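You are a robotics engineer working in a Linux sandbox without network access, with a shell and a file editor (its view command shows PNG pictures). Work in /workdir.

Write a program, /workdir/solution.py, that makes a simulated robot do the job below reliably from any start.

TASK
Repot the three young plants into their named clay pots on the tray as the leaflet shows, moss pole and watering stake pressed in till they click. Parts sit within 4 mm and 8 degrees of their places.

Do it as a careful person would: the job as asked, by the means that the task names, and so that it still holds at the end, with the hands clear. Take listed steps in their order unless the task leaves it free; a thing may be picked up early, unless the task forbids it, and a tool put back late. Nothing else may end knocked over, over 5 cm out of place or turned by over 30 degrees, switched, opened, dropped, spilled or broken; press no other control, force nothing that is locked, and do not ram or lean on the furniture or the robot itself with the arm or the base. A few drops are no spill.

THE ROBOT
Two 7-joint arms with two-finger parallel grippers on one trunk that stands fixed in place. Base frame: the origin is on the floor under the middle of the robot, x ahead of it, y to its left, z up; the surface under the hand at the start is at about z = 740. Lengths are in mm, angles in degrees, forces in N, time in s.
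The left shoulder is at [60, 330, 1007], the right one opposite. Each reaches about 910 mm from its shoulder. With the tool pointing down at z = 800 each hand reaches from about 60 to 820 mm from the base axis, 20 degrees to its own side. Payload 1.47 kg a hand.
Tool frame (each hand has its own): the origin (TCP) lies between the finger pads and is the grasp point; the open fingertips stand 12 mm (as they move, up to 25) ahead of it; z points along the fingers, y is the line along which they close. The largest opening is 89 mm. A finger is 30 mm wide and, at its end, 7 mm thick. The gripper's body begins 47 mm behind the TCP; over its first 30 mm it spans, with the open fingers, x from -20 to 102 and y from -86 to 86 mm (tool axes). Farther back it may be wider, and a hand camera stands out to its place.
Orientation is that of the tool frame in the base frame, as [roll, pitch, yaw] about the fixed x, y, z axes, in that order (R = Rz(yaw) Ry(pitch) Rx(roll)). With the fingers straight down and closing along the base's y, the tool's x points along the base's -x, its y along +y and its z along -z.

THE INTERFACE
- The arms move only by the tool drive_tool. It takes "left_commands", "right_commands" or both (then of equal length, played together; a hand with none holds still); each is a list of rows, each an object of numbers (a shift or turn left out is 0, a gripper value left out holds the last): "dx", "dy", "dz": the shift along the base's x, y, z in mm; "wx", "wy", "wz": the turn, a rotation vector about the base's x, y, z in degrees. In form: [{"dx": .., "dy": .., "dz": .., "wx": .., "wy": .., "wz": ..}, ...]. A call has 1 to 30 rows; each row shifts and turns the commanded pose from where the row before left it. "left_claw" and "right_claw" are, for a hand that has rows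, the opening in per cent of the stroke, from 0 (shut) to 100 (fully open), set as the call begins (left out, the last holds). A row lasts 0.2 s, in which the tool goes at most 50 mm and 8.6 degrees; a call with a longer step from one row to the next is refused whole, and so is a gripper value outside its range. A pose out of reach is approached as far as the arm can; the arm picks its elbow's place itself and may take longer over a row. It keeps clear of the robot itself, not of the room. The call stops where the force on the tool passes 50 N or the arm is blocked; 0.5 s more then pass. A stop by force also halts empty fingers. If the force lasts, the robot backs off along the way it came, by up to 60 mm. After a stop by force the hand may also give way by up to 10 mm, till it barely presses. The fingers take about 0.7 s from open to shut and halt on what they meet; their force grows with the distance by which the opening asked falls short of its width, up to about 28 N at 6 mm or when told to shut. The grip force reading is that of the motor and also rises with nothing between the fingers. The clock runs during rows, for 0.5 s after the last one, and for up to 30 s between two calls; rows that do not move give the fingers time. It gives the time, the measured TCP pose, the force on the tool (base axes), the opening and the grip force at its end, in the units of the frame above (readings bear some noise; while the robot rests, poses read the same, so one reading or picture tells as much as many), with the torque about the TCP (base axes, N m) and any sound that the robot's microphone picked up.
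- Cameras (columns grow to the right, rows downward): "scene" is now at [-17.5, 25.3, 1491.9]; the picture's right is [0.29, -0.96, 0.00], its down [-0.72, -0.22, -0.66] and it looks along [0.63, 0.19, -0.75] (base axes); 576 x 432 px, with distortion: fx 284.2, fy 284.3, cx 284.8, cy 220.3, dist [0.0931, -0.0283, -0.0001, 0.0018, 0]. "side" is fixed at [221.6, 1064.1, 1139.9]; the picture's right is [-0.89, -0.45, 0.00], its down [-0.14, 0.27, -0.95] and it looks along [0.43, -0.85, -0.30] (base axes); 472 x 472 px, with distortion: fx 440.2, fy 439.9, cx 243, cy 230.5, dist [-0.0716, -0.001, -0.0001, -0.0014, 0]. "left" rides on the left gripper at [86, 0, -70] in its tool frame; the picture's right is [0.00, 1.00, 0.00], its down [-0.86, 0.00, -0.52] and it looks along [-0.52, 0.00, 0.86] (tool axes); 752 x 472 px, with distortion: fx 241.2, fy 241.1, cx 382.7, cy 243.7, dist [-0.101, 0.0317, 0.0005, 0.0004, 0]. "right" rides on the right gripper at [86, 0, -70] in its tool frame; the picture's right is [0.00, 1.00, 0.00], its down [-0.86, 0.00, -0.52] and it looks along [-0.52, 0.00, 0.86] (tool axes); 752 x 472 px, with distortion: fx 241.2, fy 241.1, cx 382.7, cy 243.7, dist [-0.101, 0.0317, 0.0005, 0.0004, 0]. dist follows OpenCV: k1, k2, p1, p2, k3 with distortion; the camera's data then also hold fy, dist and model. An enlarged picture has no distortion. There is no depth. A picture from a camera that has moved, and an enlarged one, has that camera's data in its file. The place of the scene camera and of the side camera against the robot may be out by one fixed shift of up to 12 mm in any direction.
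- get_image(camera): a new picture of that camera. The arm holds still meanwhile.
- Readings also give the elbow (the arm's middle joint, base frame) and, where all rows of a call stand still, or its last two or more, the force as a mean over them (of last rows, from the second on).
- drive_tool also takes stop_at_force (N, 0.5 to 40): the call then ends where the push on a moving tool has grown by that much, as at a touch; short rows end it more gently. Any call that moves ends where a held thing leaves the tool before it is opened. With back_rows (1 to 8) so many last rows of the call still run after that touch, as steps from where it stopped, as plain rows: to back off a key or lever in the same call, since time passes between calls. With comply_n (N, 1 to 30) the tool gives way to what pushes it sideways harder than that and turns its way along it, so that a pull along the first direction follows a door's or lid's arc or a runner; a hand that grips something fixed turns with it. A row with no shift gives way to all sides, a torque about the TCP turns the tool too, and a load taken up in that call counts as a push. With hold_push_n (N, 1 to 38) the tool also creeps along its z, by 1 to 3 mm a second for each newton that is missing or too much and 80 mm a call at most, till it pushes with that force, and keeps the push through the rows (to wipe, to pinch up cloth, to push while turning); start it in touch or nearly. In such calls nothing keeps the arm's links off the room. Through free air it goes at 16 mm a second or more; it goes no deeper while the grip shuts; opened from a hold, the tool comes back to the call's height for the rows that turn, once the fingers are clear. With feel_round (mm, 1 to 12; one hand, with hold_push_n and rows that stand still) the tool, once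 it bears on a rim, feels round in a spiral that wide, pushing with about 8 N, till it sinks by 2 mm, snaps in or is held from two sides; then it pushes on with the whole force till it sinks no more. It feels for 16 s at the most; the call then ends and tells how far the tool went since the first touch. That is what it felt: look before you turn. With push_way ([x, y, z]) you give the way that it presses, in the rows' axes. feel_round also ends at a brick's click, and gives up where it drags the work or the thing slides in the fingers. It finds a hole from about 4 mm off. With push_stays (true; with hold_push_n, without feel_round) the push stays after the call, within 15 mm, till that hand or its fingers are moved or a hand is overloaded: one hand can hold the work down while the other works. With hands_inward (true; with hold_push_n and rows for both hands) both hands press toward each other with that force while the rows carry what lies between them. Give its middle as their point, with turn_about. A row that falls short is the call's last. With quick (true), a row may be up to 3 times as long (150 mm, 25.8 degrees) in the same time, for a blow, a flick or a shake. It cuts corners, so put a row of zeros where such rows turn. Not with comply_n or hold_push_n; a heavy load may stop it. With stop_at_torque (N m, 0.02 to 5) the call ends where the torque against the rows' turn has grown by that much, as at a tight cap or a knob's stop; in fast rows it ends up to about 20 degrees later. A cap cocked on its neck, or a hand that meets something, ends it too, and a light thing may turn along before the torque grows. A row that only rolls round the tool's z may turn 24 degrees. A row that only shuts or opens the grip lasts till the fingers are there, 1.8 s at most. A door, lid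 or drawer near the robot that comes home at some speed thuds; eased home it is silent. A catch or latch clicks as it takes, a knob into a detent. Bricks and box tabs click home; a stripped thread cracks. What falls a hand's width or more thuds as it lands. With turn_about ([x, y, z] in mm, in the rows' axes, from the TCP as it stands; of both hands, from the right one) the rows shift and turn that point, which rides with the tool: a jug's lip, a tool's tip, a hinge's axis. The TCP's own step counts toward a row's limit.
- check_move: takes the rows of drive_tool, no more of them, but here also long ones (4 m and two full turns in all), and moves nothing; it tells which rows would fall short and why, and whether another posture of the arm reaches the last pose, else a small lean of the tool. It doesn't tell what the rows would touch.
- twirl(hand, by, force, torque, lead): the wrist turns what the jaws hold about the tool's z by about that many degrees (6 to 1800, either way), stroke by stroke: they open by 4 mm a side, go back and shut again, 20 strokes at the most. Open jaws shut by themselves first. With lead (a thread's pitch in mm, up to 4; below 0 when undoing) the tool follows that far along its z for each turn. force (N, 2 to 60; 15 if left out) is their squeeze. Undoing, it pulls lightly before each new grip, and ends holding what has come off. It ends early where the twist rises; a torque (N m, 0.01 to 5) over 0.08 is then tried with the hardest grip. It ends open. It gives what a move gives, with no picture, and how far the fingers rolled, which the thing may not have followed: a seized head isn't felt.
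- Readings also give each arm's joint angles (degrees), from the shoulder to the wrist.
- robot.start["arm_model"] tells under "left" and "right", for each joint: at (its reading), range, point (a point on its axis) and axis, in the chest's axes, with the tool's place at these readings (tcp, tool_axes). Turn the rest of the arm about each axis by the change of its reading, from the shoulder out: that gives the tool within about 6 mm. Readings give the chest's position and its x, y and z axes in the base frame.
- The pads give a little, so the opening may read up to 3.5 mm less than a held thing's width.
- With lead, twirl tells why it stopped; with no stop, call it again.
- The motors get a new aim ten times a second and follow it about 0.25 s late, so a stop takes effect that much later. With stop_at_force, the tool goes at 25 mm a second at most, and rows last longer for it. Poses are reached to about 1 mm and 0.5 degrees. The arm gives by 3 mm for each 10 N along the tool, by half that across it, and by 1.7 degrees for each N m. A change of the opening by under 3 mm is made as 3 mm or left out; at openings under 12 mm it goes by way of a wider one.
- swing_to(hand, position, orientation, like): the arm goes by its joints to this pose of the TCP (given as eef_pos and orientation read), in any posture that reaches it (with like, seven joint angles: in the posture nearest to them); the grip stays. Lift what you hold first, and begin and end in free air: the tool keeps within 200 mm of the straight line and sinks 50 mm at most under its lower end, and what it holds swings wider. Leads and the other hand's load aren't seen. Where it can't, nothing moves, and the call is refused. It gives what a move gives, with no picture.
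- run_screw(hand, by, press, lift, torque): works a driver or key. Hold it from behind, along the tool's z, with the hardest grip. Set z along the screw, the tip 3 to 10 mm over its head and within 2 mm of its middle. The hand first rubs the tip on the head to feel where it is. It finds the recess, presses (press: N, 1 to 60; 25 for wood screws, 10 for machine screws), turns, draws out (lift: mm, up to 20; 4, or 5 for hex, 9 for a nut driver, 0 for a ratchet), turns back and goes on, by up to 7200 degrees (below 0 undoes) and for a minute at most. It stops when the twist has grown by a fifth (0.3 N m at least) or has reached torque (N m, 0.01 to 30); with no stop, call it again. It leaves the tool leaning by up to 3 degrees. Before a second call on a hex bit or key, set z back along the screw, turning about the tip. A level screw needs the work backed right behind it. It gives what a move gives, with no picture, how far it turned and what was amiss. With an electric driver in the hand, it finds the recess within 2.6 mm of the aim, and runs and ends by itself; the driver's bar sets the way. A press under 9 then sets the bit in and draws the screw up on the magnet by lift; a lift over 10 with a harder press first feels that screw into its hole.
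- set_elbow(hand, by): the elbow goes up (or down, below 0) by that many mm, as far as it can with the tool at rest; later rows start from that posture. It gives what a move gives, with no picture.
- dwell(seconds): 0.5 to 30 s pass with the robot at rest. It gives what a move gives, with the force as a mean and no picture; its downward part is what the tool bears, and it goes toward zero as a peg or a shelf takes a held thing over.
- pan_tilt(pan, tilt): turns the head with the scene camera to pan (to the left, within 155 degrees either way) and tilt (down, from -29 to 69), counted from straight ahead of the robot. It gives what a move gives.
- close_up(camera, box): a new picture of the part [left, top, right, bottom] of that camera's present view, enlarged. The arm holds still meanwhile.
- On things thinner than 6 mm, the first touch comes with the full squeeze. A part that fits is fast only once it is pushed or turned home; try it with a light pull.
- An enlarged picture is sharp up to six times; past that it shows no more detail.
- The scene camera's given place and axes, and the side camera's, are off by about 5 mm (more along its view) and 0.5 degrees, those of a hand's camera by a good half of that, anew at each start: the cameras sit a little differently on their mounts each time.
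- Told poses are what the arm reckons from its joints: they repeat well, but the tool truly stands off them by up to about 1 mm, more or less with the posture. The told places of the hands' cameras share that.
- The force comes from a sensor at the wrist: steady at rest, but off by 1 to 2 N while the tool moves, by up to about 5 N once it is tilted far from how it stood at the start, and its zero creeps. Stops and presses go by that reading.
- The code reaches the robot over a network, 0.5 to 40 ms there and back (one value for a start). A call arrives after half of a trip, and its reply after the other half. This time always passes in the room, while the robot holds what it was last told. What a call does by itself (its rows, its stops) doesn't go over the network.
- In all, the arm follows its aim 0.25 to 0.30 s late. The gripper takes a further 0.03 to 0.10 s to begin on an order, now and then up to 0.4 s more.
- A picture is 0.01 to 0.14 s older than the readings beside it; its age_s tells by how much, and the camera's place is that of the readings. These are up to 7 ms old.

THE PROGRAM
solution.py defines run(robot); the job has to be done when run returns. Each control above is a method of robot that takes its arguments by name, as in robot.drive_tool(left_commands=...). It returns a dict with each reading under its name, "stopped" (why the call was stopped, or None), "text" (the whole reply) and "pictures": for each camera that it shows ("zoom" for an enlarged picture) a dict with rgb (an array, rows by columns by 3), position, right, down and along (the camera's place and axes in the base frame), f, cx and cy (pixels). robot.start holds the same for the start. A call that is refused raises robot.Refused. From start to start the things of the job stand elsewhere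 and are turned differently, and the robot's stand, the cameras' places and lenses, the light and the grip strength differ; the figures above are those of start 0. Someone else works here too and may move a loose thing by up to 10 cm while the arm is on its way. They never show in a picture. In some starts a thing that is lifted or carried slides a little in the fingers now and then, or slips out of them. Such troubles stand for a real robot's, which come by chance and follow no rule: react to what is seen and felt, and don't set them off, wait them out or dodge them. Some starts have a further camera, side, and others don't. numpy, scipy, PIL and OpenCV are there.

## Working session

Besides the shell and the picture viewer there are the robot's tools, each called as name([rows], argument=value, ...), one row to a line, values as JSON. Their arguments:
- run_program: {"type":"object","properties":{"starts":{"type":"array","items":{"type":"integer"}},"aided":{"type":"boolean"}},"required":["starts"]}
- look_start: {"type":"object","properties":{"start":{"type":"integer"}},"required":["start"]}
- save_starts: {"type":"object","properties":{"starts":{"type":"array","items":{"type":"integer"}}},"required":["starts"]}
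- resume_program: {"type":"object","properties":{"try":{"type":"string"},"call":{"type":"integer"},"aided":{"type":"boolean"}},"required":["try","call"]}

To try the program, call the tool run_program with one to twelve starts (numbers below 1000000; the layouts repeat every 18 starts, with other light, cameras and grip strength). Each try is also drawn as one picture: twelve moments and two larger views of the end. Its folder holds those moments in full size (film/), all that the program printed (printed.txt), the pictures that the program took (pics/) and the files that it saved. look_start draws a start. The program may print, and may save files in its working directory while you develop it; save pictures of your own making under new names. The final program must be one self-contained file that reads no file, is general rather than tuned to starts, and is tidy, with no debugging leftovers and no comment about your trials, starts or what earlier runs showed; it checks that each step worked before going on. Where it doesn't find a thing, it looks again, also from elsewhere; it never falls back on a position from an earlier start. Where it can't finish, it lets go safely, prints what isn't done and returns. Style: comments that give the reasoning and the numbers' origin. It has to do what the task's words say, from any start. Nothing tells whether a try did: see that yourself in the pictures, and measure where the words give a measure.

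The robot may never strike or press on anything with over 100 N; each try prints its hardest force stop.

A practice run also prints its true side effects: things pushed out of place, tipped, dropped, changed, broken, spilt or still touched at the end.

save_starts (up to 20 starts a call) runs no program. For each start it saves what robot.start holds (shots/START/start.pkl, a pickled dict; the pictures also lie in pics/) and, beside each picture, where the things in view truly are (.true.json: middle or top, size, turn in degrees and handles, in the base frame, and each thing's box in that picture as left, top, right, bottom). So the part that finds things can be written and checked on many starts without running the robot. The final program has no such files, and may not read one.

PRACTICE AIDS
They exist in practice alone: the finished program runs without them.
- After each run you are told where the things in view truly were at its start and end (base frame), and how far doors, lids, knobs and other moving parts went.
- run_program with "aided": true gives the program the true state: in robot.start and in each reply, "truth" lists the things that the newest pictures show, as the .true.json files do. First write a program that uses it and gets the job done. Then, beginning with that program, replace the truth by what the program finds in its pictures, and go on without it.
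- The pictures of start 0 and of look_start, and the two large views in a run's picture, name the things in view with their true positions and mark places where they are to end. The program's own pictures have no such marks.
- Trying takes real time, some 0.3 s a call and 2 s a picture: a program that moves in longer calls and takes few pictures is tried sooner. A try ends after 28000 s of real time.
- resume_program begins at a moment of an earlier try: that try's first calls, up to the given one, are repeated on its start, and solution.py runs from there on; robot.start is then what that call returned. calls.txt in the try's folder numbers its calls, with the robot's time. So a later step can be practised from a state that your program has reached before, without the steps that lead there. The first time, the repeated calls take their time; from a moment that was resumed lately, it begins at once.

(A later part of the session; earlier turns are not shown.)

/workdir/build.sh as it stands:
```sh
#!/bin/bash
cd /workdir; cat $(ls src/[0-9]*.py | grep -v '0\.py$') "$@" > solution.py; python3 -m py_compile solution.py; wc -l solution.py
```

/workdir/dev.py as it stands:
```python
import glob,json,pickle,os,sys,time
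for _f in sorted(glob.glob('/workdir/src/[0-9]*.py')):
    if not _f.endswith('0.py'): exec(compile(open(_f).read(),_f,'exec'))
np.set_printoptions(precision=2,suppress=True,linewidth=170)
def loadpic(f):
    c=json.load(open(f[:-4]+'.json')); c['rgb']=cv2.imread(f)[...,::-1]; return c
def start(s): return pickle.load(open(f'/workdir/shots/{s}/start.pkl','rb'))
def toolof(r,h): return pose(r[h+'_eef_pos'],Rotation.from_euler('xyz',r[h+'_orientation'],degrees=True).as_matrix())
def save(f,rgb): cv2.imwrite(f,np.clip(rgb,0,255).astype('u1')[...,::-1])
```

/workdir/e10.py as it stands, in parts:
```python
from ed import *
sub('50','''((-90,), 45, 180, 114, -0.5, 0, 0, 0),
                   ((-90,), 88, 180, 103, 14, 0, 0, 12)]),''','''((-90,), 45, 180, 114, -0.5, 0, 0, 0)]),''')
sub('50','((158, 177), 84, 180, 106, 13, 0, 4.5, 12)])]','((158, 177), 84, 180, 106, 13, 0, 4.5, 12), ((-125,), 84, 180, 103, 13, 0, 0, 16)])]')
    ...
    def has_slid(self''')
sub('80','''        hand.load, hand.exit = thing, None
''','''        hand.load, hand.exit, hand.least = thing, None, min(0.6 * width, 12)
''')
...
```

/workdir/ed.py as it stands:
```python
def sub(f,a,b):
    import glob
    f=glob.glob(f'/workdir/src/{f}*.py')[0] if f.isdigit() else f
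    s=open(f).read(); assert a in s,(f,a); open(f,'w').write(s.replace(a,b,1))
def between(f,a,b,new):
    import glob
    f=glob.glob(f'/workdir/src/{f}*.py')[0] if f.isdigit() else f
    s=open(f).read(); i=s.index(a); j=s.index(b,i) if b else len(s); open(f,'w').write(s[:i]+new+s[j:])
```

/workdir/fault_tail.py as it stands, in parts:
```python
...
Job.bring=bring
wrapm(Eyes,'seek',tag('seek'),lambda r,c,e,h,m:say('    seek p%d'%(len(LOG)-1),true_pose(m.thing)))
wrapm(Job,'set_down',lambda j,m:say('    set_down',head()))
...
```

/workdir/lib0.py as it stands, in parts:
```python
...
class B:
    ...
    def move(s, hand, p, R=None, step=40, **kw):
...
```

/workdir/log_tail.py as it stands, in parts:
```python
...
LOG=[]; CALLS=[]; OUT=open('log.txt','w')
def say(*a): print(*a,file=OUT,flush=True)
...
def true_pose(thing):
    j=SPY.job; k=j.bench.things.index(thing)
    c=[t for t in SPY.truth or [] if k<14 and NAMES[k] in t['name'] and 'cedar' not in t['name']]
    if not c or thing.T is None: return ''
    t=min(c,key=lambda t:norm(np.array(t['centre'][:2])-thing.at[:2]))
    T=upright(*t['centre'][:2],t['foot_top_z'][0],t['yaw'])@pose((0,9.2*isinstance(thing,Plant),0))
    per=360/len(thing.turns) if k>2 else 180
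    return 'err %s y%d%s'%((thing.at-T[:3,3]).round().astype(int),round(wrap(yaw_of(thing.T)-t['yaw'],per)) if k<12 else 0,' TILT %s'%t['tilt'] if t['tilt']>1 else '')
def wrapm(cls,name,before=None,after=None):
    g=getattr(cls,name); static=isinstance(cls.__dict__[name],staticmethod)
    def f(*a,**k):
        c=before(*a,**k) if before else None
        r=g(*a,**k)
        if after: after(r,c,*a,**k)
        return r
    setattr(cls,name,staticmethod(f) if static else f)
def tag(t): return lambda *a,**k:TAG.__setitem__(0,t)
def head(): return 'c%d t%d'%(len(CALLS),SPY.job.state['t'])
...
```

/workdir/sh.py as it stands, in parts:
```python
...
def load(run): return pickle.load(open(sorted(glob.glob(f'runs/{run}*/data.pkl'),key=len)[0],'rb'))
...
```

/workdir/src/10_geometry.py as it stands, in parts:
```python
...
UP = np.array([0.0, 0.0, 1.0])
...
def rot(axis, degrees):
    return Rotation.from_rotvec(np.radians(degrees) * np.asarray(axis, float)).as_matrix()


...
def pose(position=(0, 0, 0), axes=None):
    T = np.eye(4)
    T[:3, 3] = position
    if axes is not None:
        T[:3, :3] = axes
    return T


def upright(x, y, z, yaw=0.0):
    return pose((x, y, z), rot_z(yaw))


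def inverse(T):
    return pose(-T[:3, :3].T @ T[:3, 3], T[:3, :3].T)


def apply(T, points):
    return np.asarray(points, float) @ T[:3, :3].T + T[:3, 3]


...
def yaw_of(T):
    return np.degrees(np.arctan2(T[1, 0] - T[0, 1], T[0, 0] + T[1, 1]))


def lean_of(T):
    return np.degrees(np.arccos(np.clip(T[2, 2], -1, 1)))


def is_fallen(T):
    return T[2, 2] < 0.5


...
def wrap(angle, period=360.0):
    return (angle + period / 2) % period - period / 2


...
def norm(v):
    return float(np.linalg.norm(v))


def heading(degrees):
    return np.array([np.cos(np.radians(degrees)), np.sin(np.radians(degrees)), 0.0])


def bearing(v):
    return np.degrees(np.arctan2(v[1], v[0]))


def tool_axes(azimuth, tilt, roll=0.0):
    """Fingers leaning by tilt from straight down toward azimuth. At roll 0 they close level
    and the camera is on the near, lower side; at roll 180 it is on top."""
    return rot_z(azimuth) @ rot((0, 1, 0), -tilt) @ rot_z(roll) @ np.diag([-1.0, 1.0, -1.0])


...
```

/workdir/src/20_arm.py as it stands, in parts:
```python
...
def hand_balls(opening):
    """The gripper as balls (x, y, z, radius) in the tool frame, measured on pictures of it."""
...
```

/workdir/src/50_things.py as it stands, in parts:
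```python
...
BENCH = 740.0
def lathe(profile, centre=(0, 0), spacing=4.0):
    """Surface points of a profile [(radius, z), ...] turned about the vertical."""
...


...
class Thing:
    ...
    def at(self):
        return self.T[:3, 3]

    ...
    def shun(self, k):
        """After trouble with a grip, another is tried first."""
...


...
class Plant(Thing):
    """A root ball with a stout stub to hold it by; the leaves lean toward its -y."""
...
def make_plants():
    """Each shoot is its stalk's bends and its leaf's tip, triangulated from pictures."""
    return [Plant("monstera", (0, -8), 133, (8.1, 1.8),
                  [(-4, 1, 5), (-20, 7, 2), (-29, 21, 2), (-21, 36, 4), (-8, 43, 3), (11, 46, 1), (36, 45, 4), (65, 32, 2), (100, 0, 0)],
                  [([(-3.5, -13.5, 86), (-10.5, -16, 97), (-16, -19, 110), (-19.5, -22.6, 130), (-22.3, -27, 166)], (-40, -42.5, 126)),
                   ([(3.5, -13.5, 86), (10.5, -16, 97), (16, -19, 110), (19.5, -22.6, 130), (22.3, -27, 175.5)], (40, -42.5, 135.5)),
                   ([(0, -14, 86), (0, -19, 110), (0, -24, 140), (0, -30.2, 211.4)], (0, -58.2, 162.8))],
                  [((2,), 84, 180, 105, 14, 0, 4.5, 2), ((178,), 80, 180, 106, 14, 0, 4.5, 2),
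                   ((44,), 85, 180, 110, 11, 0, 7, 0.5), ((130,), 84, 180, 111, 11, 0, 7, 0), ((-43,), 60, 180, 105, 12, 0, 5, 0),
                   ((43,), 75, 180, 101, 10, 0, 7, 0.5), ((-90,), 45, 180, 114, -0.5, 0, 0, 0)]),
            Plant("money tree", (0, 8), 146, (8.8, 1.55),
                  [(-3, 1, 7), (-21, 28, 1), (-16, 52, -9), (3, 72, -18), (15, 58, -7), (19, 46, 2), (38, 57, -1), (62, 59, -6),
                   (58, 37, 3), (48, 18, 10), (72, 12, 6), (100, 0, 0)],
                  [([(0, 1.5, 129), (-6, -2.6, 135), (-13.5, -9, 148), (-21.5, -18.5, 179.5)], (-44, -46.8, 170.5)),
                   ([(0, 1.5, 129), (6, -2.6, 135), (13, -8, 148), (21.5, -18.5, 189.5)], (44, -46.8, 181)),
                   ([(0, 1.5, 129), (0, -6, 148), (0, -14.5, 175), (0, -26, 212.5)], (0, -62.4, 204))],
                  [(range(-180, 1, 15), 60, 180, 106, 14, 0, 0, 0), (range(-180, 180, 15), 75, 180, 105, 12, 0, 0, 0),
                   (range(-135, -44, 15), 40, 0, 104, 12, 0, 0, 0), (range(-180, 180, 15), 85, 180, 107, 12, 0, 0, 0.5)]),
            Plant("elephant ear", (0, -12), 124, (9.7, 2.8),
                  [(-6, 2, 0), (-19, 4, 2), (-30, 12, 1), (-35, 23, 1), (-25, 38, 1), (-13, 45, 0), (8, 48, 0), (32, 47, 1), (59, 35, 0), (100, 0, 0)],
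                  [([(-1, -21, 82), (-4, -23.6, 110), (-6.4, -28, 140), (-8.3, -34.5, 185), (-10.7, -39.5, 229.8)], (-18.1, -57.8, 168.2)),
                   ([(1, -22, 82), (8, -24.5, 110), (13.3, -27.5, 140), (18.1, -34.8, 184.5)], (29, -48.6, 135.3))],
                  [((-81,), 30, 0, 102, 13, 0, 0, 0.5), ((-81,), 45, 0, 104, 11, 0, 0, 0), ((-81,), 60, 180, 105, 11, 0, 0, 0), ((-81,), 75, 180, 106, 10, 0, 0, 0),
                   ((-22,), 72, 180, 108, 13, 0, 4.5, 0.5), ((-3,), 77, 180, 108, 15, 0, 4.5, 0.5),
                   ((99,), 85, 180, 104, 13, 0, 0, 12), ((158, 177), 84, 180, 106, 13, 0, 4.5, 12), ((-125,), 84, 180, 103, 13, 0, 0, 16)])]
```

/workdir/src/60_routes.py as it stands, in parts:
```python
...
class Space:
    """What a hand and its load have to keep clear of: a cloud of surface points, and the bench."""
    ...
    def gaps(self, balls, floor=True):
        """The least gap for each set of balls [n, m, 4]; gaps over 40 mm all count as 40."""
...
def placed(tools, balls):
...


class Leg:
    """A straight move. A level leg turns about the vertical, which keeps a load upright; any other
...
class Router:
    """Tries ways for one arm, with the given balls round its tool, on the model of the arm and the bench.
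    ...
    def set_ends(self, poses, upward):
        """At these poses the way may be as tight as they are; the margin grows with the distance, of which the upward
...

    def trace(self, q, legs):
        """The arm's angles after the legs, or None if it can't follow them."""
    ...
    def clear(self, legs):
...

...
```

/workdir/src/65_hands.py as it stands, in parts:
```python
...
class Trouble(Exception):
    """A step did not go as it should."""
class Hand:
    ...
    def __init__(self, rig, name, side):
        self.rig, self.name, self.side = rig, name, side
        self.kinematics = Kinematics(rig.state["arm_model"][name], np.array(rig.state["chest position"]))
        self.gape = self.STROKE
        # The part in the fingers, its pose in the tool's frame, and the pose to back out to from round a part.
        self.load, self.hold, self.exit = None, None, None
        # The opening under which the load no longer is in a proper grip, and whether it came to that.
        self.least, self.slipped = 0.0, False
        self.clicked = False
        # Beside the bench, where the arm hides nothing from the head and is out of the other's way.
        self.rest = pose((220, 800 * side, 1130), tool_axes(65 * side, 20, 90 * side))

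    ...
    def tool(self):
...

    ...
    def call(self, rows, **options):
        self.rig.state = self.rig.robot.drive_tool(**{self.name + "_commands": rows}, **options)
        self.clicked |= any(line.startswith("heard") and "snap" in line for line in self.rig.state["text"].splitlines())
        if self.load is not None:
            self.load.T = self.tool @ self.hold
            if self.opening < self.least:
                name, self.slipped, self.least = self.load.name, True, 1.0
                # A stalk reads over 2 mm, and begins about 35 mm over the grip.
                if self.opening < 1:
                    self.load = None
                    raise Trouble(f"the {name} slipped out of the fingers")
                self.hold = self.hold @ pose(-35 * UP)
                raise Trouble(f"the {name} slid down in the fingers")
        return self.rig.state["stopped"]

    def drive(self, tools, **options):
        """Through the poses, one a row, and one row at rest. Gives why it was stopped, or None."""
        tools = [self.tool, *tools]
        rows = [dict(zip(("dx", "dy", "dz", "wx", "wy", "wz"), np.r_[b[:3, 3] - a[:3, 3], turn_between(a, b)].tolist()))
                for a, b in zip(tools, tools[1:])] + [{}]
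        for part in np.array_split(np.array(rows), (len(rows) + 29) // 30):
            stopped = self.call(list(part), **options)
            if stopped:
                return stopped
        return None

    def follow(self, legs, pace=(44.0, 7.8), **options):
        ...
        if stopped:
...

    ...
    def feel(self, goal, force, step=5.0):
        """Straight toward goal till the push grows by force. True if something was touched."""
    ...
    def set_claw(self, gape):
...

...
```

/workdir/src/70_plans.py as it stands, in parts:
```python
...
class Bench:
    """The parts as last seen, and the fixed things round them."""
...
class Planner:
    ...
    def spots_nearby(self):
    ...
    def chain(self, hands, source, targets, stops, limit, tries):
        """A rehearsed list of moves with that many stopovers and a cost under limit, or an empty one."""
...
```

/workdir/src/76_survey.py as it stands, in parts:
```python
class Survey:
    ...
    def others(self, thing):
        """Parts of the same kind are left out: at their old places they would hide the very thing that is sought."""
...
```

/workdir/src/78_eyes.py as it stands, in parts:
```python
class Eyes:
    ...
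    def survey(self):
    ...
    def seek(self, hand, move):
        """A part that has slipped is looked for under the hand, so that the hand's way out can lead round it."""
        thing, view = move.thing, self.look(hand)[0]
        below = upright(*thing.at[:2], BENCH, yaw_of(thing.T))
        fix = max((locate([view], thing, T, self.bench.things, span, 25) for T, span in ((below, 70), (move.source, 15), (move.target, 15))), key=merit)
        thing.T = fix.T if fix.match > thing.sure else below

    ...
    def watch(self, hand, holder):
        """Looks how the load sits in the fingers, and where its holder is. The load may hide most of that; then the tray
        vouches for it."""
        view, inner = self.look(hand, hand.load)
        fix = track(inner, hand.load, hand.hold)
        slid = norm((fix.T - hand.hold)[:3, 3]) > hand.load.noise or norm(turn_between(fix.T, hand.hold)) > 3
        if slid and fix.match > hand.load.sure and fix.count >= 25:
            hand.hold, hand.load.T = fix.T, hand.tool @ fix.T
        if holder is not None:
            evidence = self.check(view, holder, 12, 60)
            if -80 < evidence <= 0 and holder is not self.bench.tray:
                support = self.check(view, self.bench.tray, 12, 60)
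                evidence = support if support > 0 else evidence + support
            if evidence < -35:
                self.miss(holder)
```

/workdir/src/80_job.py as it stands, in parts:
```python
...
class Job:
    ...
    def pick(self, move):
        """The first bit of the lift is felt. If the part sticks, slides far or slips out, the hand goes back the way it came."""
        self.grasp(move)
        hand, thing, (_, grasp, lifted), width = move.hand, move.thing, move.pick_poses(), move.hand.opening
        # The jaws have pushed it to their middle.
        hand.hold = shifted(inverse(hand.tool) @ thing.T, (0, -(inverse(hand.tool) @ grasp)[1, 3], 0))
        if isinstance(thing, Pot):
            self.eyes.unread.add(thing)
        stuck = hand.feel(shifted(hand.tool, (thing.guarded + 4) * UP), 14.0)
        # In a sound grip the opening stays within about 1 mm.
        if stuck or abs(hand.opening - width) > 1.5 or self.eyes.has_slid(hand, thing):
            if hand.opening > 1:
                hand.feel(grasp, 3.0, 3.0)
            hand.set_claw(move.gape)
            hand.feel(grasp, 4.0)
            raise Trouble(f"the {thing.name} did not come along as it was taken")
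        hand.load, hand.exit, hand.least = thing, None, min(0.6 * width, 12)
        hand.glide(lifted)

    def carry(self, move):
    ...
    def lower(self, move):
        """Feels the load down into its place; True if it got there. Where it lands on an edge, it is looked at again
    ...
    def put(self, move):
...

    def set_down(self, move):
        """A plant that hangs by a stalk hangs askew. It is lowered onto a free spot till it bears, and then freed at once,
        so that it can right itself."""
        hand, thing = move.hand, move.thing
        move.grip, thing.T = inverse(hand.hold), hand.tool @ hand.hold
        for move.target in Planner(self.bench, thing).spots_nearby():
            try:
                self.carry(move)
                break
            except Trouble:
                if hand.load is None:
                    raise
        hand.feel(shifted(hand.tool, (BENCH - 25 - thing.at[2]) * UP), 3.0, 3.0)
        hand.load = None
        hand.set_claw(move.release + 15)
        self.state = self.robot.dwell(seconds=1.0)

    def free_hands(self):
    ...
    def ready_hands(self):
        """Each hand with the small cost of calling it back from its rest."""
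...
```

View /workdir/b.png

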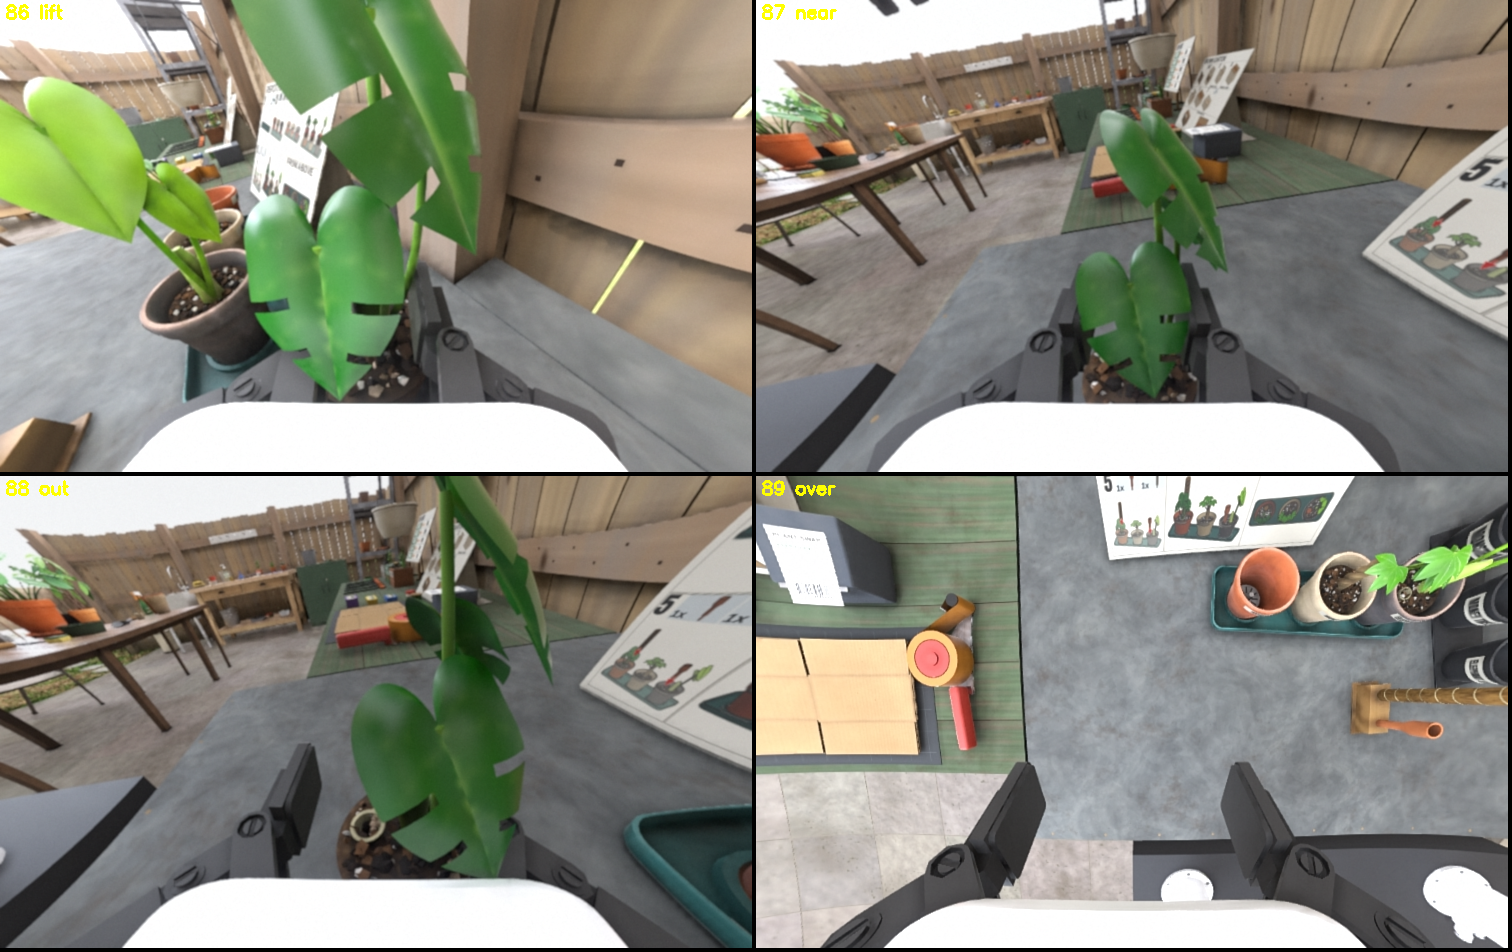

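View /workdir/a.png

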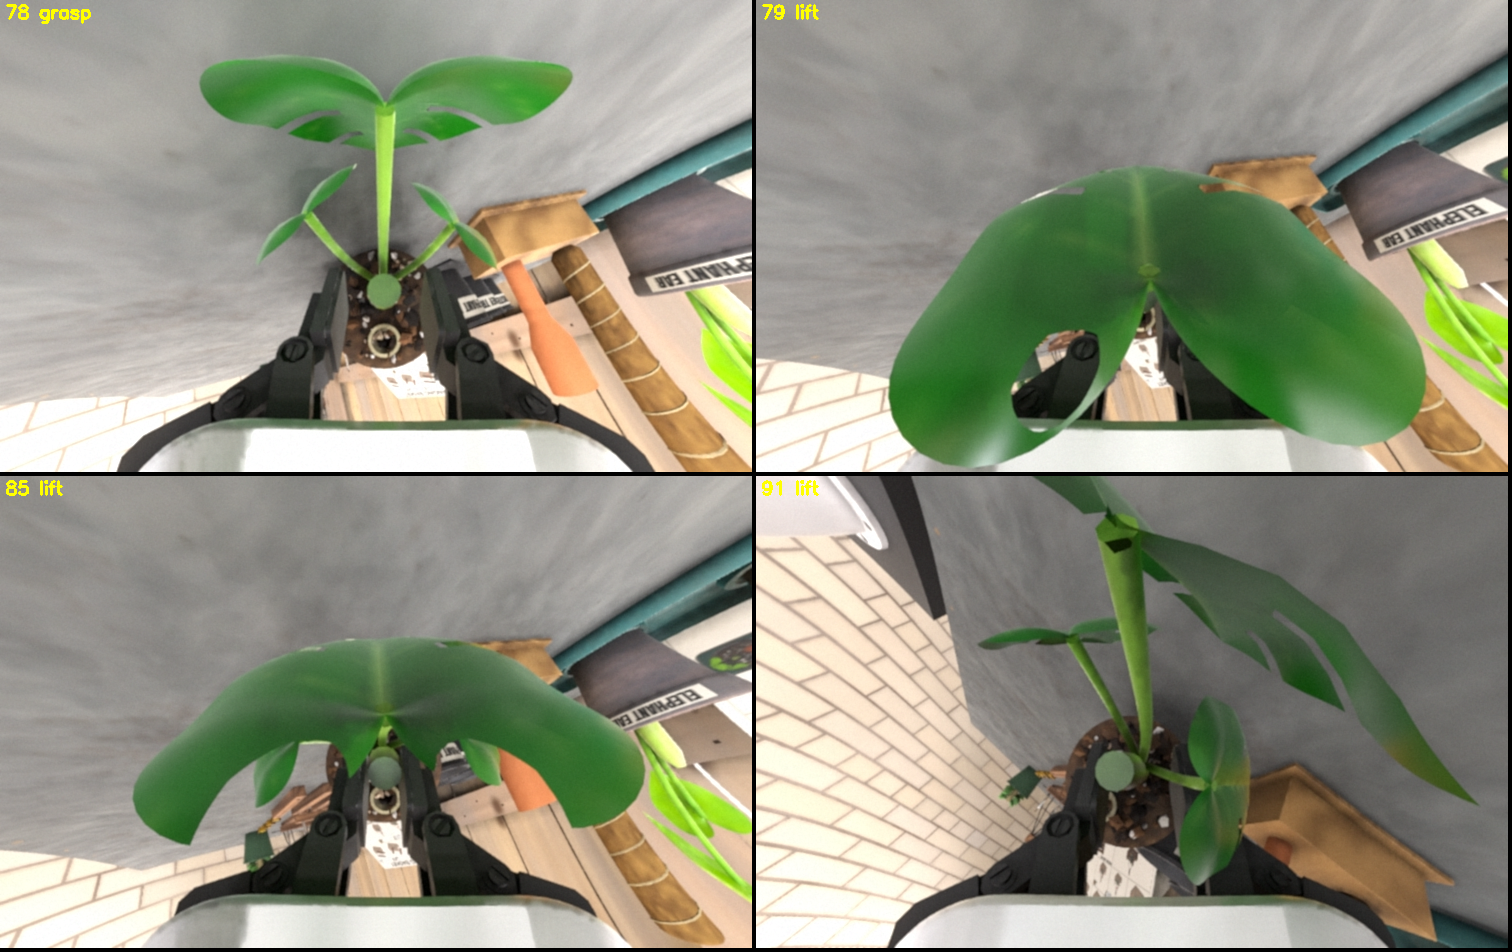

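```bash
cd /workdir && cat > e11.py <<'EOF'
from ed import *
between('65','            if self.opening < self.least:','        return self.rig.state["stopped"]','''            # Even a stalk reads over 2 mm.
            if self.opening < 1:
                name, self.load, self.slipped = self.load.name, None, True
                raise Trouble(f"the {name} slipped out of the fingers")
            if self.opening < 12 and isinstance(self.load, Plant) and not self.slipped:
                self.report_slide()
''')
sub('65','''        # The opening under which the load no longer is in a proper grip, and whether it came to that.
        self.least, self.slipped = 0.0, False
        self.clicked = False
''','''        self.clicked, self.slipped = False, False
''')
sub('65','''    def drive(self''','''    def report_slide(self):
        """A plant that has slid off its stub hangs by the stalks, about 35 mm lower."""
        self.hold, self.slipped = self.hold @ pose(-35 * UP), True
        self.load.T = self.tool @ self.hold
        raise Trouble(f"the {self.load.name} slid down in the fingers")

    def drive(self''')
sub('80','''        hand.load, hand.exit, hand.least = thing, None, min(0.6 * width, 12)
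''','''        hand.load, hand.exit = thing, None
''')
sub('78','''        slid = norm((fix.T''','''        if isinstance(hand.load, Plant) and fix.count >= 25 and fix.match < 0.7 * hand.load.sure:
            hand.report_slide()
        slid = norm((fix.T''')
between('80','        move.grip, thing.T = inverse','            try:','''        move.grip, spots = inverse(hand.hold), Planner(self.bench, thing).spots_nearby()
        for move.target in spots if spots and norm(spots[0][:2, 3] - thing.at[:2]) > 35 else ():
''')
sub('80','(BENCH - 25 - thing.at[2])','(BENCH - 40 - thing.at[2])')
sub('78','span, 25) for T, span','span, 40) for T, span')
sub('50','''((-90,), 45, 180, 114, -0.5, 0, 0, 0)]),''','''((-90,), 45, 180, 114, -0.5, 0, 0, 0),
                   ((-90,), 86, 180, 116, 4.5, 0, 0, 6)]),''')
EOF
python3 e11.py && cat > lie_tail.py <<'EOF'

def topple(j,p,rng,want):
    for _ in range(6):
        pl=Planner(j.bench,p)
        spots=[T for T in pl.spots if pl.others.gaps(np.array([[(*T[:2,3],BENCH+60,60)]]),floor=False)[0]>39 and T[0,3]<640]
        spots=[spots[i] for i in rng.permutation(len(spots))[:12]]
        for m in pl.chain(j.ready_hands(),p.T,spots,0,np.inf,20):
            m.final=False; j.pick(m); j.carry(m); h=m.hand; r=Router(h.kinematics,pl.others,hand_balls(85)); at=h.tool[:3,3]
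            for a in sorted(range(0,360,15),key=lambda a:abs(wrap(a-yaw_of(p.T)-want))):
                G=pose(at,rot(np.cross(UP,heading(a)),55))@pose(-at); legs=[Leg(h.tool,G@h.tool,True)]; r.set_ends([h.tool],0)
                lie=upright(*p.at[:2]-60*heading(a)[:2],BENCH,a)@Plant.FALLEN
                if r.clear(legs) and r.trace(h.angles,legs) is not None and pl.others.gaps(placed(lie,np.array([(0,0,z,45.) for z in(0,40,120,200)])),floor=False)[0]>5:
                    say('######## TOPPLE',p.name,'toward',round(wrap(a-yaw_of(p.T)))); h.follow(legs,(20,5)); h.load=None; h.set_claw(85); j.state=j.robot.dwell(seconds=2); p.T=lie
                    h.feel(h.tool@pose((0,0,-60)),8.); return
            j.put(m)
def work(j):
    j.eyes.survey(); rng=np.random.default_rng(int(abs(j.bench.plants[0].at[0]*100))); p=j.bench.plants[WHICH]
    for n in range(9):
        try:
            j.free_hands()
            if n: j.eyes.survey()
            if not is_fallen(p.T): topple(j,p,rng,rng.uniform(-180,180)); j.eyes.survey()
            say('######## down az',round(bearing(-p.T[2,:3])),'lean',round(lean_of(p.T)))
            pl=Planner(j.bench,p); pl.dislike=np.array([30.*(g[2,2]<-.35) for g in pl.grips])+rng.uniform(0,3,len(pl.grips))
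            for m in pl.chain(j.ready_hands(),p.T,pl.spots[::3],0,np.inf,20):
                m.final=False
                try: j.pick(m); j.put(m); say('######## STOOD')
                except Trouble: p.shun(m.k); raise
        except (Trouble,j.robot.Refused) as t:
            if 'found' in str(t): return
Job.work=work
wrapm(Eyes,'seek',tag('seek'),lambda r,c,e,h,m:say('    seek p%d'%(len(LOG)-1),true_pose(m.thing)))
wrapm(Job,'set_down',lambda j,m:say('    set_down',head()))
WHICH=0
EOF
./build.sh log_tail.py lie_tail.py
```

```text
2287 solution.py
```

run_program(starts=[2,4], aided=true)

```text
start 2: the program ran to its end; ended at 569 s after 201 calls; force stops 0; side effects: none; picture: runs/031_start2/film.png
truly, at the start (base frame, mm): windowsill tray middle [707.0, 206.0, 750.0], turned -90.0 degrees; terracotta windowsill pot middle [707.0, 539.0, 790.0], turned 10.0 degrees; drain disc middle [494.0, 525.0, 755.0], turned 143.0 degrees; young monstera middle [812.0, -101.0, 861.0], turned 5.0 degrees; cream windowsill pot middle [495.0, 410.0, 790.0], turned -89.0 degrees; drain disc middle [567.0, 211.0, 755.0], turned 15.0 degrees; young money tree middle [698.0, -113.0, 856.0], turned 5.0 degrees; slate windowsill pot middle [416.0, 256.0, 790.0], turned -56.0 degrees; drain disc middle [453.0, 123.0, 755.0], turned 149.0 degrees; young elephant ear middle [583.0, -123.0, 872.0], turned 5.0 degrees; moss pole middle [594.0, 27.0, 857.0], turned -96.0 degrees; watering stake middle [534.0, 33.0, 808.0], turned -96.0 degrees; cane block middle [564.0, 30.0, 759.0], turned -96.0 degrees; cedar slat middle [525.0, -415.0, 750.0], turned -88.0 degrees; nursery pack middle [697.0, -103.0, 777.0], turned -85.0 degrees; cedar slat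 middle [577.0, -419.0, 750.0], turned -91.0 degrees
truly, at the end (base frame, mm): windowsill tray middle [707.0, 206.0, 750.0], turned -90.0 degrees; terracotta windowsill pot middle [707.0, 539.0, 790.0], turned 10.0 degrees; drain disc middle [494.0, 525.0, 755.0], turned 143.0 degrees; young monstera middle [812.0, -101.0, 861.0], turned 5.0 degrees; cream windowsill pot middle [495.0, 410.0, 790.0], turned -89.0 degrees; drain disc middle [567.0, 211.0, 755.0], turned 15.0 degrees; young money tree middle [698.0, -113.0, 856.0], turned 5.0 degrees; slate windowsill pot middle [416.0, 256.0, 790.0], turned -56.0 degrees; drain disc middle [453.0, 123.0, 755.0], turned 149.0 degrees; young elephant ear middle [583.0, -123.0, 872.0], turned 5.0 degrees; moss pole middle [594.0, 27.0, 857.0], turned -96.0 degrees; watering stake middle [534.0, 33.0, 808.0], turned -96.0 degrees
Not in place: terracotta pot, cream pot, slate pot, drain disc for the terracotta pot, drain disc for the cream pot, drain disc for the slate pot, elephant ear, money tree, monstera, moss pole, watering stake.

start 4: the program ran to its end; ended at 1079 s after 451 calls; force stops 0; side effects: none; picture: runs/031_start4/film.png
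truly, at the start (base frame, mm): windowsill tray middle [726.0, 153.0, 750.0], turned -89.0 degrees; terracotta windowsill pot middle [681.0, 556.0, 790.0], turned 20.0 degrees; drain disc middle [586.0, 183.0, 755.0], turned 4.0 degrees; young monstera middle [715.0, -182.0, 861.0], turned 12.0 degrees; cream windowsill pot middle [395.0, 428.0, 790.0], turned 117.0 degrees; drain disc middle [494.0, 128.0, 755.0], turned 69.0 degrees; young money tree middle [604.0, -207.0, 856.0], turned 12.0 degrees; slate windowsill pot middle [459.0, 266.0, 790.0], turned -101.0 degrees; drain disc middle [584.0, 66.0, 755.0], turned -17.0 degrees; young elephant ear middle [491.0, -230.0, 872.0], turned 12.0 degrees; moss pole middle [524.0, -30.0, 857.0], turned -84.0 degrees; watering stake middle [464.0, -36.0, 808.0], turned -84.0 degrees; cane block middle [494.0, -33.0, 759.0], turned -84.0 degrees; nursery pack middle [602.0, -197.0, 777.0], turned -78.0 degrees; cedar slat middle [525.0, -515.0, 750.0], turned -88.0 degrees
truly, at the end (base frame, mm): windowsill tray middle [726.0, 153.0, 750.0], turned -89.0 degrees; terracotta windowsill pot middle [679.0, 555.0, 790.0], turned 15.0 degrees; drain disc middle [586.0, 183.0, 755.0], turned 4.0 degrees; young monstera middle [526.0, 673.0, 779.0], turned 156.0 degrees; cream windowsill pot middle [395.0, 428.0, 790.0], turned 117.0 degrees; drain disc middle [494.0, 128.0, 755.0], turned 69.0 degrees; young money tree middle [604.0, -207.0, 856.0], turned 12.0 degrees; slate windowsill pot middle [459.0, 266.0, 790.0], turned -101.0 degrees; drain disc middle [584.0, 66.0, 755.0], turned -17.0 degrees; young elephant ear middle [491.0, -230.0, 872.0], turned 12.0 degrees; moss pole middle [524.0, -30.0, 857.0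], turned -84.0 degrees; watering stake middle [464.0, -36.0, 808.0], turned -84.0 degrees
truly, parts that move: brown carton right wall turns from 90 (shut) to 0 (open) degrees: 2 at the start, 2 to 2 on the way, 2 at the end; brown carton right bottom flap turns from 90 (shut) to 0 (open) degrees: -0 at the start, -0 to -0 on the way, -0 at the end; brown carton back wall turns from 90 (shut) to 0 (open) degrees: 178 at the start, 178 to 178 on the way, 178 at the end; brown carton back top flap turns from 90 (shut) to 0 (open) degrees: 0 at the start, 0 to 0 on the way, 0 at the end; brown carton back bottom flap turns from 90 (shut) to 0 (open) degrees: 0 at the start, 0 to 0 on the way, 0 at the end
Not in place: terracotta pot, cream pot, slate pot, drain disc for the terracotta pot, drain disc for the cream pot, drain disc for the slate pot, elephant ear, money tree, monstera, moss pole, watering stake.
```

```bash
cd /workdir && cut -c1-120 runs/031_start2/log.txt | head -8; awk '/TOPPLE/{f=1} f' runs/031_start4/log.txt | grep -v 'near p\|=== survey\|open \[\|entry p' | cut -c1-110
```

```text
=== survey c0 t0
   c13 t20 open [3, 4, 5, 6, 7, 8, 11, 10, 9, 12, 13] skew [95.5, 95.5, -14.5] ['err [ 1 -1  0] y1', 'err [1 0 0] y1', '
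=== survey c13 t20
   c24 t51 open [3, 4, 5, 6, 7, 8, 11, 10, 9, 12, 13] skew [95.5, 95.5, -14.5] ['err [ 1 -1  0] y1', 'err [1 0 0] y1', '
######## down az -150 lean 0
=== survey c24 t51
   c35 t81 open [3, 4, 5, 6, 7, 8, 11, 10, 9, 12, 13] skew [95.5, 95.5, -14.5] ['err [ 1 -1  0] y1', 'err [1 0 0] y1', '
=== survey c35 t81
######## TOPPLE monstera toward 10
######## down az -26 lean 0
--- monstera left az 177 tilt 80 t STOPOVER [560. 380.] c43 t88
    grasp p10 monstera ev 143 moved [ 0.3 -0.5] y-0 err [0 0 0] y-1
    lift p11  m 0.58/125 [-0.7  0.4  0.6] [-1. -0.  0.]
  lifted c55 t136 op 23.9 gf 25.6
    load m 0.67  err [0 1 0] y0
    feel 4.0 stop short [ 0.2 -0.   9.2] F [-0.4  0.2  1.6] c61
    out p13 monstera ev 268 moved [-1.4 -0.1] y-0 err [-1  1  0] y0
######## STOOD
--- monstera left az -40 tilt 60 t STOPOVER [490. 590.] c76 t167
    grasp p18 monstera ev 266 moved [0.2 0.5] y1 err [1 0 0] y-1
    lift p19  m 0.71/238 [0.2 1.3 0.5] [-1.  0. -0.]
  lifted c88 t199 op 32.9 gf 25.7
######## TOPPLE monstera toward -91
    feel 8.0 stop short [-34.1  -5.2 -35.8] F [ 0.6 -1.1 -1.7] c95
######## down az 60 lean 0
--- monstera left az 177 tilt 80 t STOPOVER [560. 450.] c106 t230
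    grasp p24 monstera ev 149 moved [-0.1  0.4] y0 err [ 1 -1  0] y-1
    lift p25  m 0.62/123 [-1.2  0.2  0.2] [-1. -0.  0.]
  lifted c120 t283 op 23.9 gf 25.5
    load m 0.61  err [-1 -3  0] y0
    feel 4.0 stop short [-0.1  0.1  9.3] F [-0.6 -2.9 -1.4] c126
    out p27 monstera ev 277 moved [ 0.2 -0.1] y-1 err [ 0 -1  0] y-1
######## STOOD
--- monstera left az -40 tilt 60 t STOPOVER [560. 450.] c140 t313
    grasp p32 monstera ev 277 moved [-0.8 -0.7] y1 err [-1 -1  0] y-1
    lift p33  m 0.71/231 [-0.5  0.9  0.9] [-2.  0.  0.]
  lifted c151 t346 op 33.2 gf 26.1
######## TOPPLE monstera toward -55
######## down az -28 lean 79
--- monstera left az 2 tilt 84 t STOPOVER [560. 450.] c168 t377
    grasp p38 monstera ev 195 moved [0.8 0. ] y0 err [-54  86  65] y-42 TILT 79
    lift p39  m 0.65/184 [0.2 3.6 5.4] [-0.  2. -2.]
  lifted c179 t427 op 23.9 gf 25.7
    load m 0.63 SLID [-0.4  4.5  5.5] [-1.1  2.1 -2.4] err [-2 -8  1] y-2 TILT 2
    feel 4.0 stop short [ 0.2 -0.   8.1] F [-1.4 -0.5  3.2] c185
    out p41 monstera ev 270 moved [-0.2  4.4] y1 err [-1  0  0] y-1
######## STOOD
--- monstera left az -40 tilt 60 t STOPOVER [420. 590.] c202 t463
    grasp p46 monstera ev 270 moved [-1.  -0.3] y1 err [ 0 -1  0] y0
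    lift p47  m 0.73/231 [-0.5  1.2  1. ] [-2.  0.  0.]
  lifted c213 t496 op 32.9 gf 26.1
######## TOPPLE monstera toward 30
######## down az -86 lean 0
--- monstera left az -90 tilt 86 t STOPOVER [560. 380.] c230 t526
    grasp p52 monstera ev 346 moved [ 0.2 -0.3] y-0 err [1 0 0] y0
    lift p53  m 0.85/303 [-0.2  0.8 -0.6] [-1. -0. -0.]
  lifted c243 t576 op 18.1 gf 26.0
    load m 0.83  err [ 1 -2  1] y0
    feel 4.0 stop short [ 0.  -0.7  9.1] F [-0.2 -1.5  1.1] c249
    out p55 monstera ev 366 moved [-0.7  0.2] y0 err [ 0 -1  0] y0
######## STOOD
--- monstera left az -40 tilt 60 t STOPOVER [560. 450.] c263 t610
    grasp p60 monstera ev 273 moved [-0.2 -1.2] y2 err [ 0 -3  0] y1
    lift p61  m 0.71/231 [-0.1  0.6  0.6] [-3.  0.  1.]
  lifted c275 t648 op 32.9 gf 26.2
######## TOPPLE monstera toward 70
   HEARD ['heard: thud'] 283
######## down az 31 lean 81
--- monstera left az 2 tilt 84 t STOPOVER [420. 590.] c293 t682
    grasp p66 monstera ev 201 moved [ 1.4 -1.6] y1 err [-97 -69  57] y43 TILT 80
    lift p67  m 0.63/181 [ 0.2 -0.1  1.4] [-0.  1. -0.]
  lifted c305 t733 op 24.3 gf 25.7
    load m 0.64  err [-1 -2 -1] y-1
    feel 4.0 stop short [-0.2  0.3  8.6] F [-1.2 -0.1  2.6] c311
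    out p69 monstera ev 271 moved [0.6 2.2] y-0 err [-1  0  0] y-1
######## STOOD
--- monstera left az -90 tilt 45 t STOPOVER [560. 450.] c326 t767
    grasp p74 monstera ev 204 moved [-0.3 -0.1] y-0 err [ 0 -1  0] y0
    lift p75  m 0.82/211 [-0.6  1.9 -0. ] [-1. -0. -0.]
  lifted c338 t807 op 16.3 gf 26.2
######## TOPPLE monstera toward 145
    feel 8.0 stop short [-29.3  30.5  -4.5] F [-0.4 -2.8 -1.4] c345
######## down az -100 lean 81
--- monstera left az -90 tilt 86 t STOPOVER [420. 590.] c357 t841
    grasp p80 monstera ev 345 moved [-0.9  0.3] y-0 err [ -25 -102   66] y9 TILT 80
    lift p81 SLID! m 0.39/303 [ 2.6  1.  22.5] [-0. 10. -0.]
    feel 3.0 stop short [ 0.6  0.6 30.8] F [-0.3 -0.6 -2. ] c369
!!! TROUBLE the monstera did not come along as it was taken c371 t896
######## down az -101 lean 80
--- monstera left az -90 tilt 86 t STOPOVER [420. 590.] c384 t916
    grasp p86 monstera ev 345 moved [-0.1  0. ] y-0 err [ -29 -100   65] y9 TILT 80
    lift p87 SLID! m 0.45/301 [ 2.5  0.6 22.4] [ 0. 11. -0.]
    feel 3.0 stop short [ 0.8 -0.1 27. ] F [-0.9 -1.1 -2. ] c394
!!! TROUBLE the monstera did not come along as it was taken c396 t954
######## down az -103 lean 81
--- monstera left az -90 tilt 86 t STOPOVER [420. 590.] c409 t976
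    grasp p92 monstera ev 347 moved [-0.2  0. ] y-0 err [-34 -98  66] y11 TILT 80
    lift p93 SLID! m 0.40/302 [ 3.2  0.5 19.1] [ 0.  9. -0.]
    feel 3.0 stop short [ 0.7 -0.4 30.4] F [-0.6 -1.  -2. ] c420
!!! TROUBLE the monstera did not come along as it was taken c422 t1013
######## down az -101 lean 80
--- monstera left az -90 tilt 86 t STOPOVER [420. 590.] c435 t1033
    grasp p98 monstera ev 344 moved [ 0.2 -0.2] y-0 err [-40 -96  65] y8 TILT 80
    lift p99 SLID! m 0.38/303 [ 3.   1.2 19.1] [ 0.  8. -1.]
    feel 3.0 stop short [-0.7  0.5 31.4] F [-1.2 -1.  -1.7] c445
!!! TROUBLE the monstera did not come along as it was taken c447 t1068
END c451 t1078 cpu 369
```

```bash
cd /workdir && cat > t60.py <<'EOF'
from dev import *
b=Bench()
op=hand_balls(88.8)
for tilt in (55,60,65,70):
  for z in (30,36,42):
    for short in (4,8,12):
        row=[]
        for p in b.plants:
            own=Space([p.cloud],-1000); s=''
            for az in range(-180,180,30):
                g=pose((0,0,z),tool_axes(az,tilt,180))@pose((0,0,-short))
                tools=np.array([g@pose((0,0,-d)) for d in range(0,72,6)]); s+='%x'%int(np.clip(own.gaps(placed(tools,op)).min(),0,15))
            row.append(s)
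        x,y,zz=apply(inverse(g),lathe([(30,0),(41,68)],spacing=1)).T; w=np.ptp(y[(abs(x)<15)&(zz<14)&(zz>-24)])
        B=placed(g,op)[0]; print(tilt,z,short,row,'bench gap',(B[:,2]-B[:,3]).min().round(1),'width',w.round(1))
EOF
python3 t60.py
```

```text
55 30 4 ['000000000000', '000000000000', '000000000000'] bench gap 14.5 width 76.1
55 30 8 ['000000000000', '000000000000', '000000000000'] bench gap 16.8 width 76.1
55 30 12 ['044444000000', '000000000000', '144444400000'] bench gap 19.1 width 76.1
55 36 4 ['000000000000', '000000000000', '000000000000'] bench gap 20.5 width 78.0
55 36 8 ['033333000000', '000000000000', '033333300000'] bench gap 22.8 width 78.0
55 36 12 ['055555000000', '012220000000', '055555500000'] bench gap 25.1 width 78.0
55 42 4 ['022222000000', '000000000000', '022222200000'] bench gap 26.5 width 80.0
55 42 8 ['055555000000', '003330000000', '055555500000'] bench gap 28.8 width 80.0
55 42 12 ['054555000000', '004550000000', '054555400000'] bench gap 31.1 width 80.0
60 30 4 ['000000000000', '000000000000', '000000000000'] bench gap 14.3 width 75.6
60 30 8 ['000000000000', '000000000000', '000000100000'] bench gap 16.3 width 75.6
60 30 12 ['044444000000', '044444000000', '444444430000'] bench gap 18.3 width 75.6
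60 36 4 ['000000000000', '000000000000', '000000000000'] bench gap 20.3 width 77.5
60 36 8 ['044444000000', '044442000000', '344444420000'] bench gap 22.3 width 77.5
60 36 12 ['066666000000', '066661000000', '366666630000'] bench gap 24.3 width 77.5
60 42 4 ['022222000000', '022220000000', '122222210000'] bench gap 26.3 width 79.5
60 42 8 ['055555000000', '035550000000', '155555500000'] bench gap 28.3 width 79.5
60 42 12 ['055555000000', '035550000000', '155555500000'] bench gap 30.3 width 79.5
65 30 4 ['000000000000', '000000000000', '000000000000'] bench gap 14.2 width 75.2
65 30 8 ['021221000000', '121221100112', '121221210000'] bench gap 15.9 width 75.2
65 30 12 ['065555000000', '565555100233', '565555650000'] bench gap 17.6 width 75.2
65 36 4 ['000000000000', '000000000000', '000000100000'] bench gap 20.2 width 77.2
65 36 8 ['044444000000', '444444000000', '444444440000'] bench gap 21.9 width 77.2
65 36 12 ['066666000000', '566666000000', '566666660000'] bench gap 23.6 width 77.2
65 42 4 ['033333000000', '033333000000', '333333330000'] bench gap 26.2 width 79.1
65 42 8 ['055555000000', '055553000000', '455555550000'] bench gap 27.9 width 79.1
65 42 12 ['055555000000', '055553000000', '455555550000'] bench gap 29.6 width 79.1
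70 30 4 ['111111000000', '111111111111', '111111110000'] bench gap 6.7 width 74.9
70 30 8 ['255555000000', '555555533555', '555555553000'] bench gap 8.1 width 74.9
70 30 12 ['377777000000', '777777723777', '777777776000'] bench gap 9.4 width 74.9
70 36 4 ['011111000000', '111111100111', '111111110000'] bench gap 12.7 width 76.9
70 36 8 ['055555000000', '555555400455', '555555551000'] bench gap 14.1 width 76.9
70 36 12 ['166666000000', '666666400466', '666666661000'] bench gap 15.4 width 76.9
70 42 4 ['044444000000', '444444000021', '444444440000'] bench gap 18.7 width 78.8
70 42 8 ['055555000000', '555555000011', '555555550000'] bench gap 20.1 width 78.8
70 42 12 ['055555200000', '555555000021', '555555550000'] bench gap 21.4 width 78.8
```

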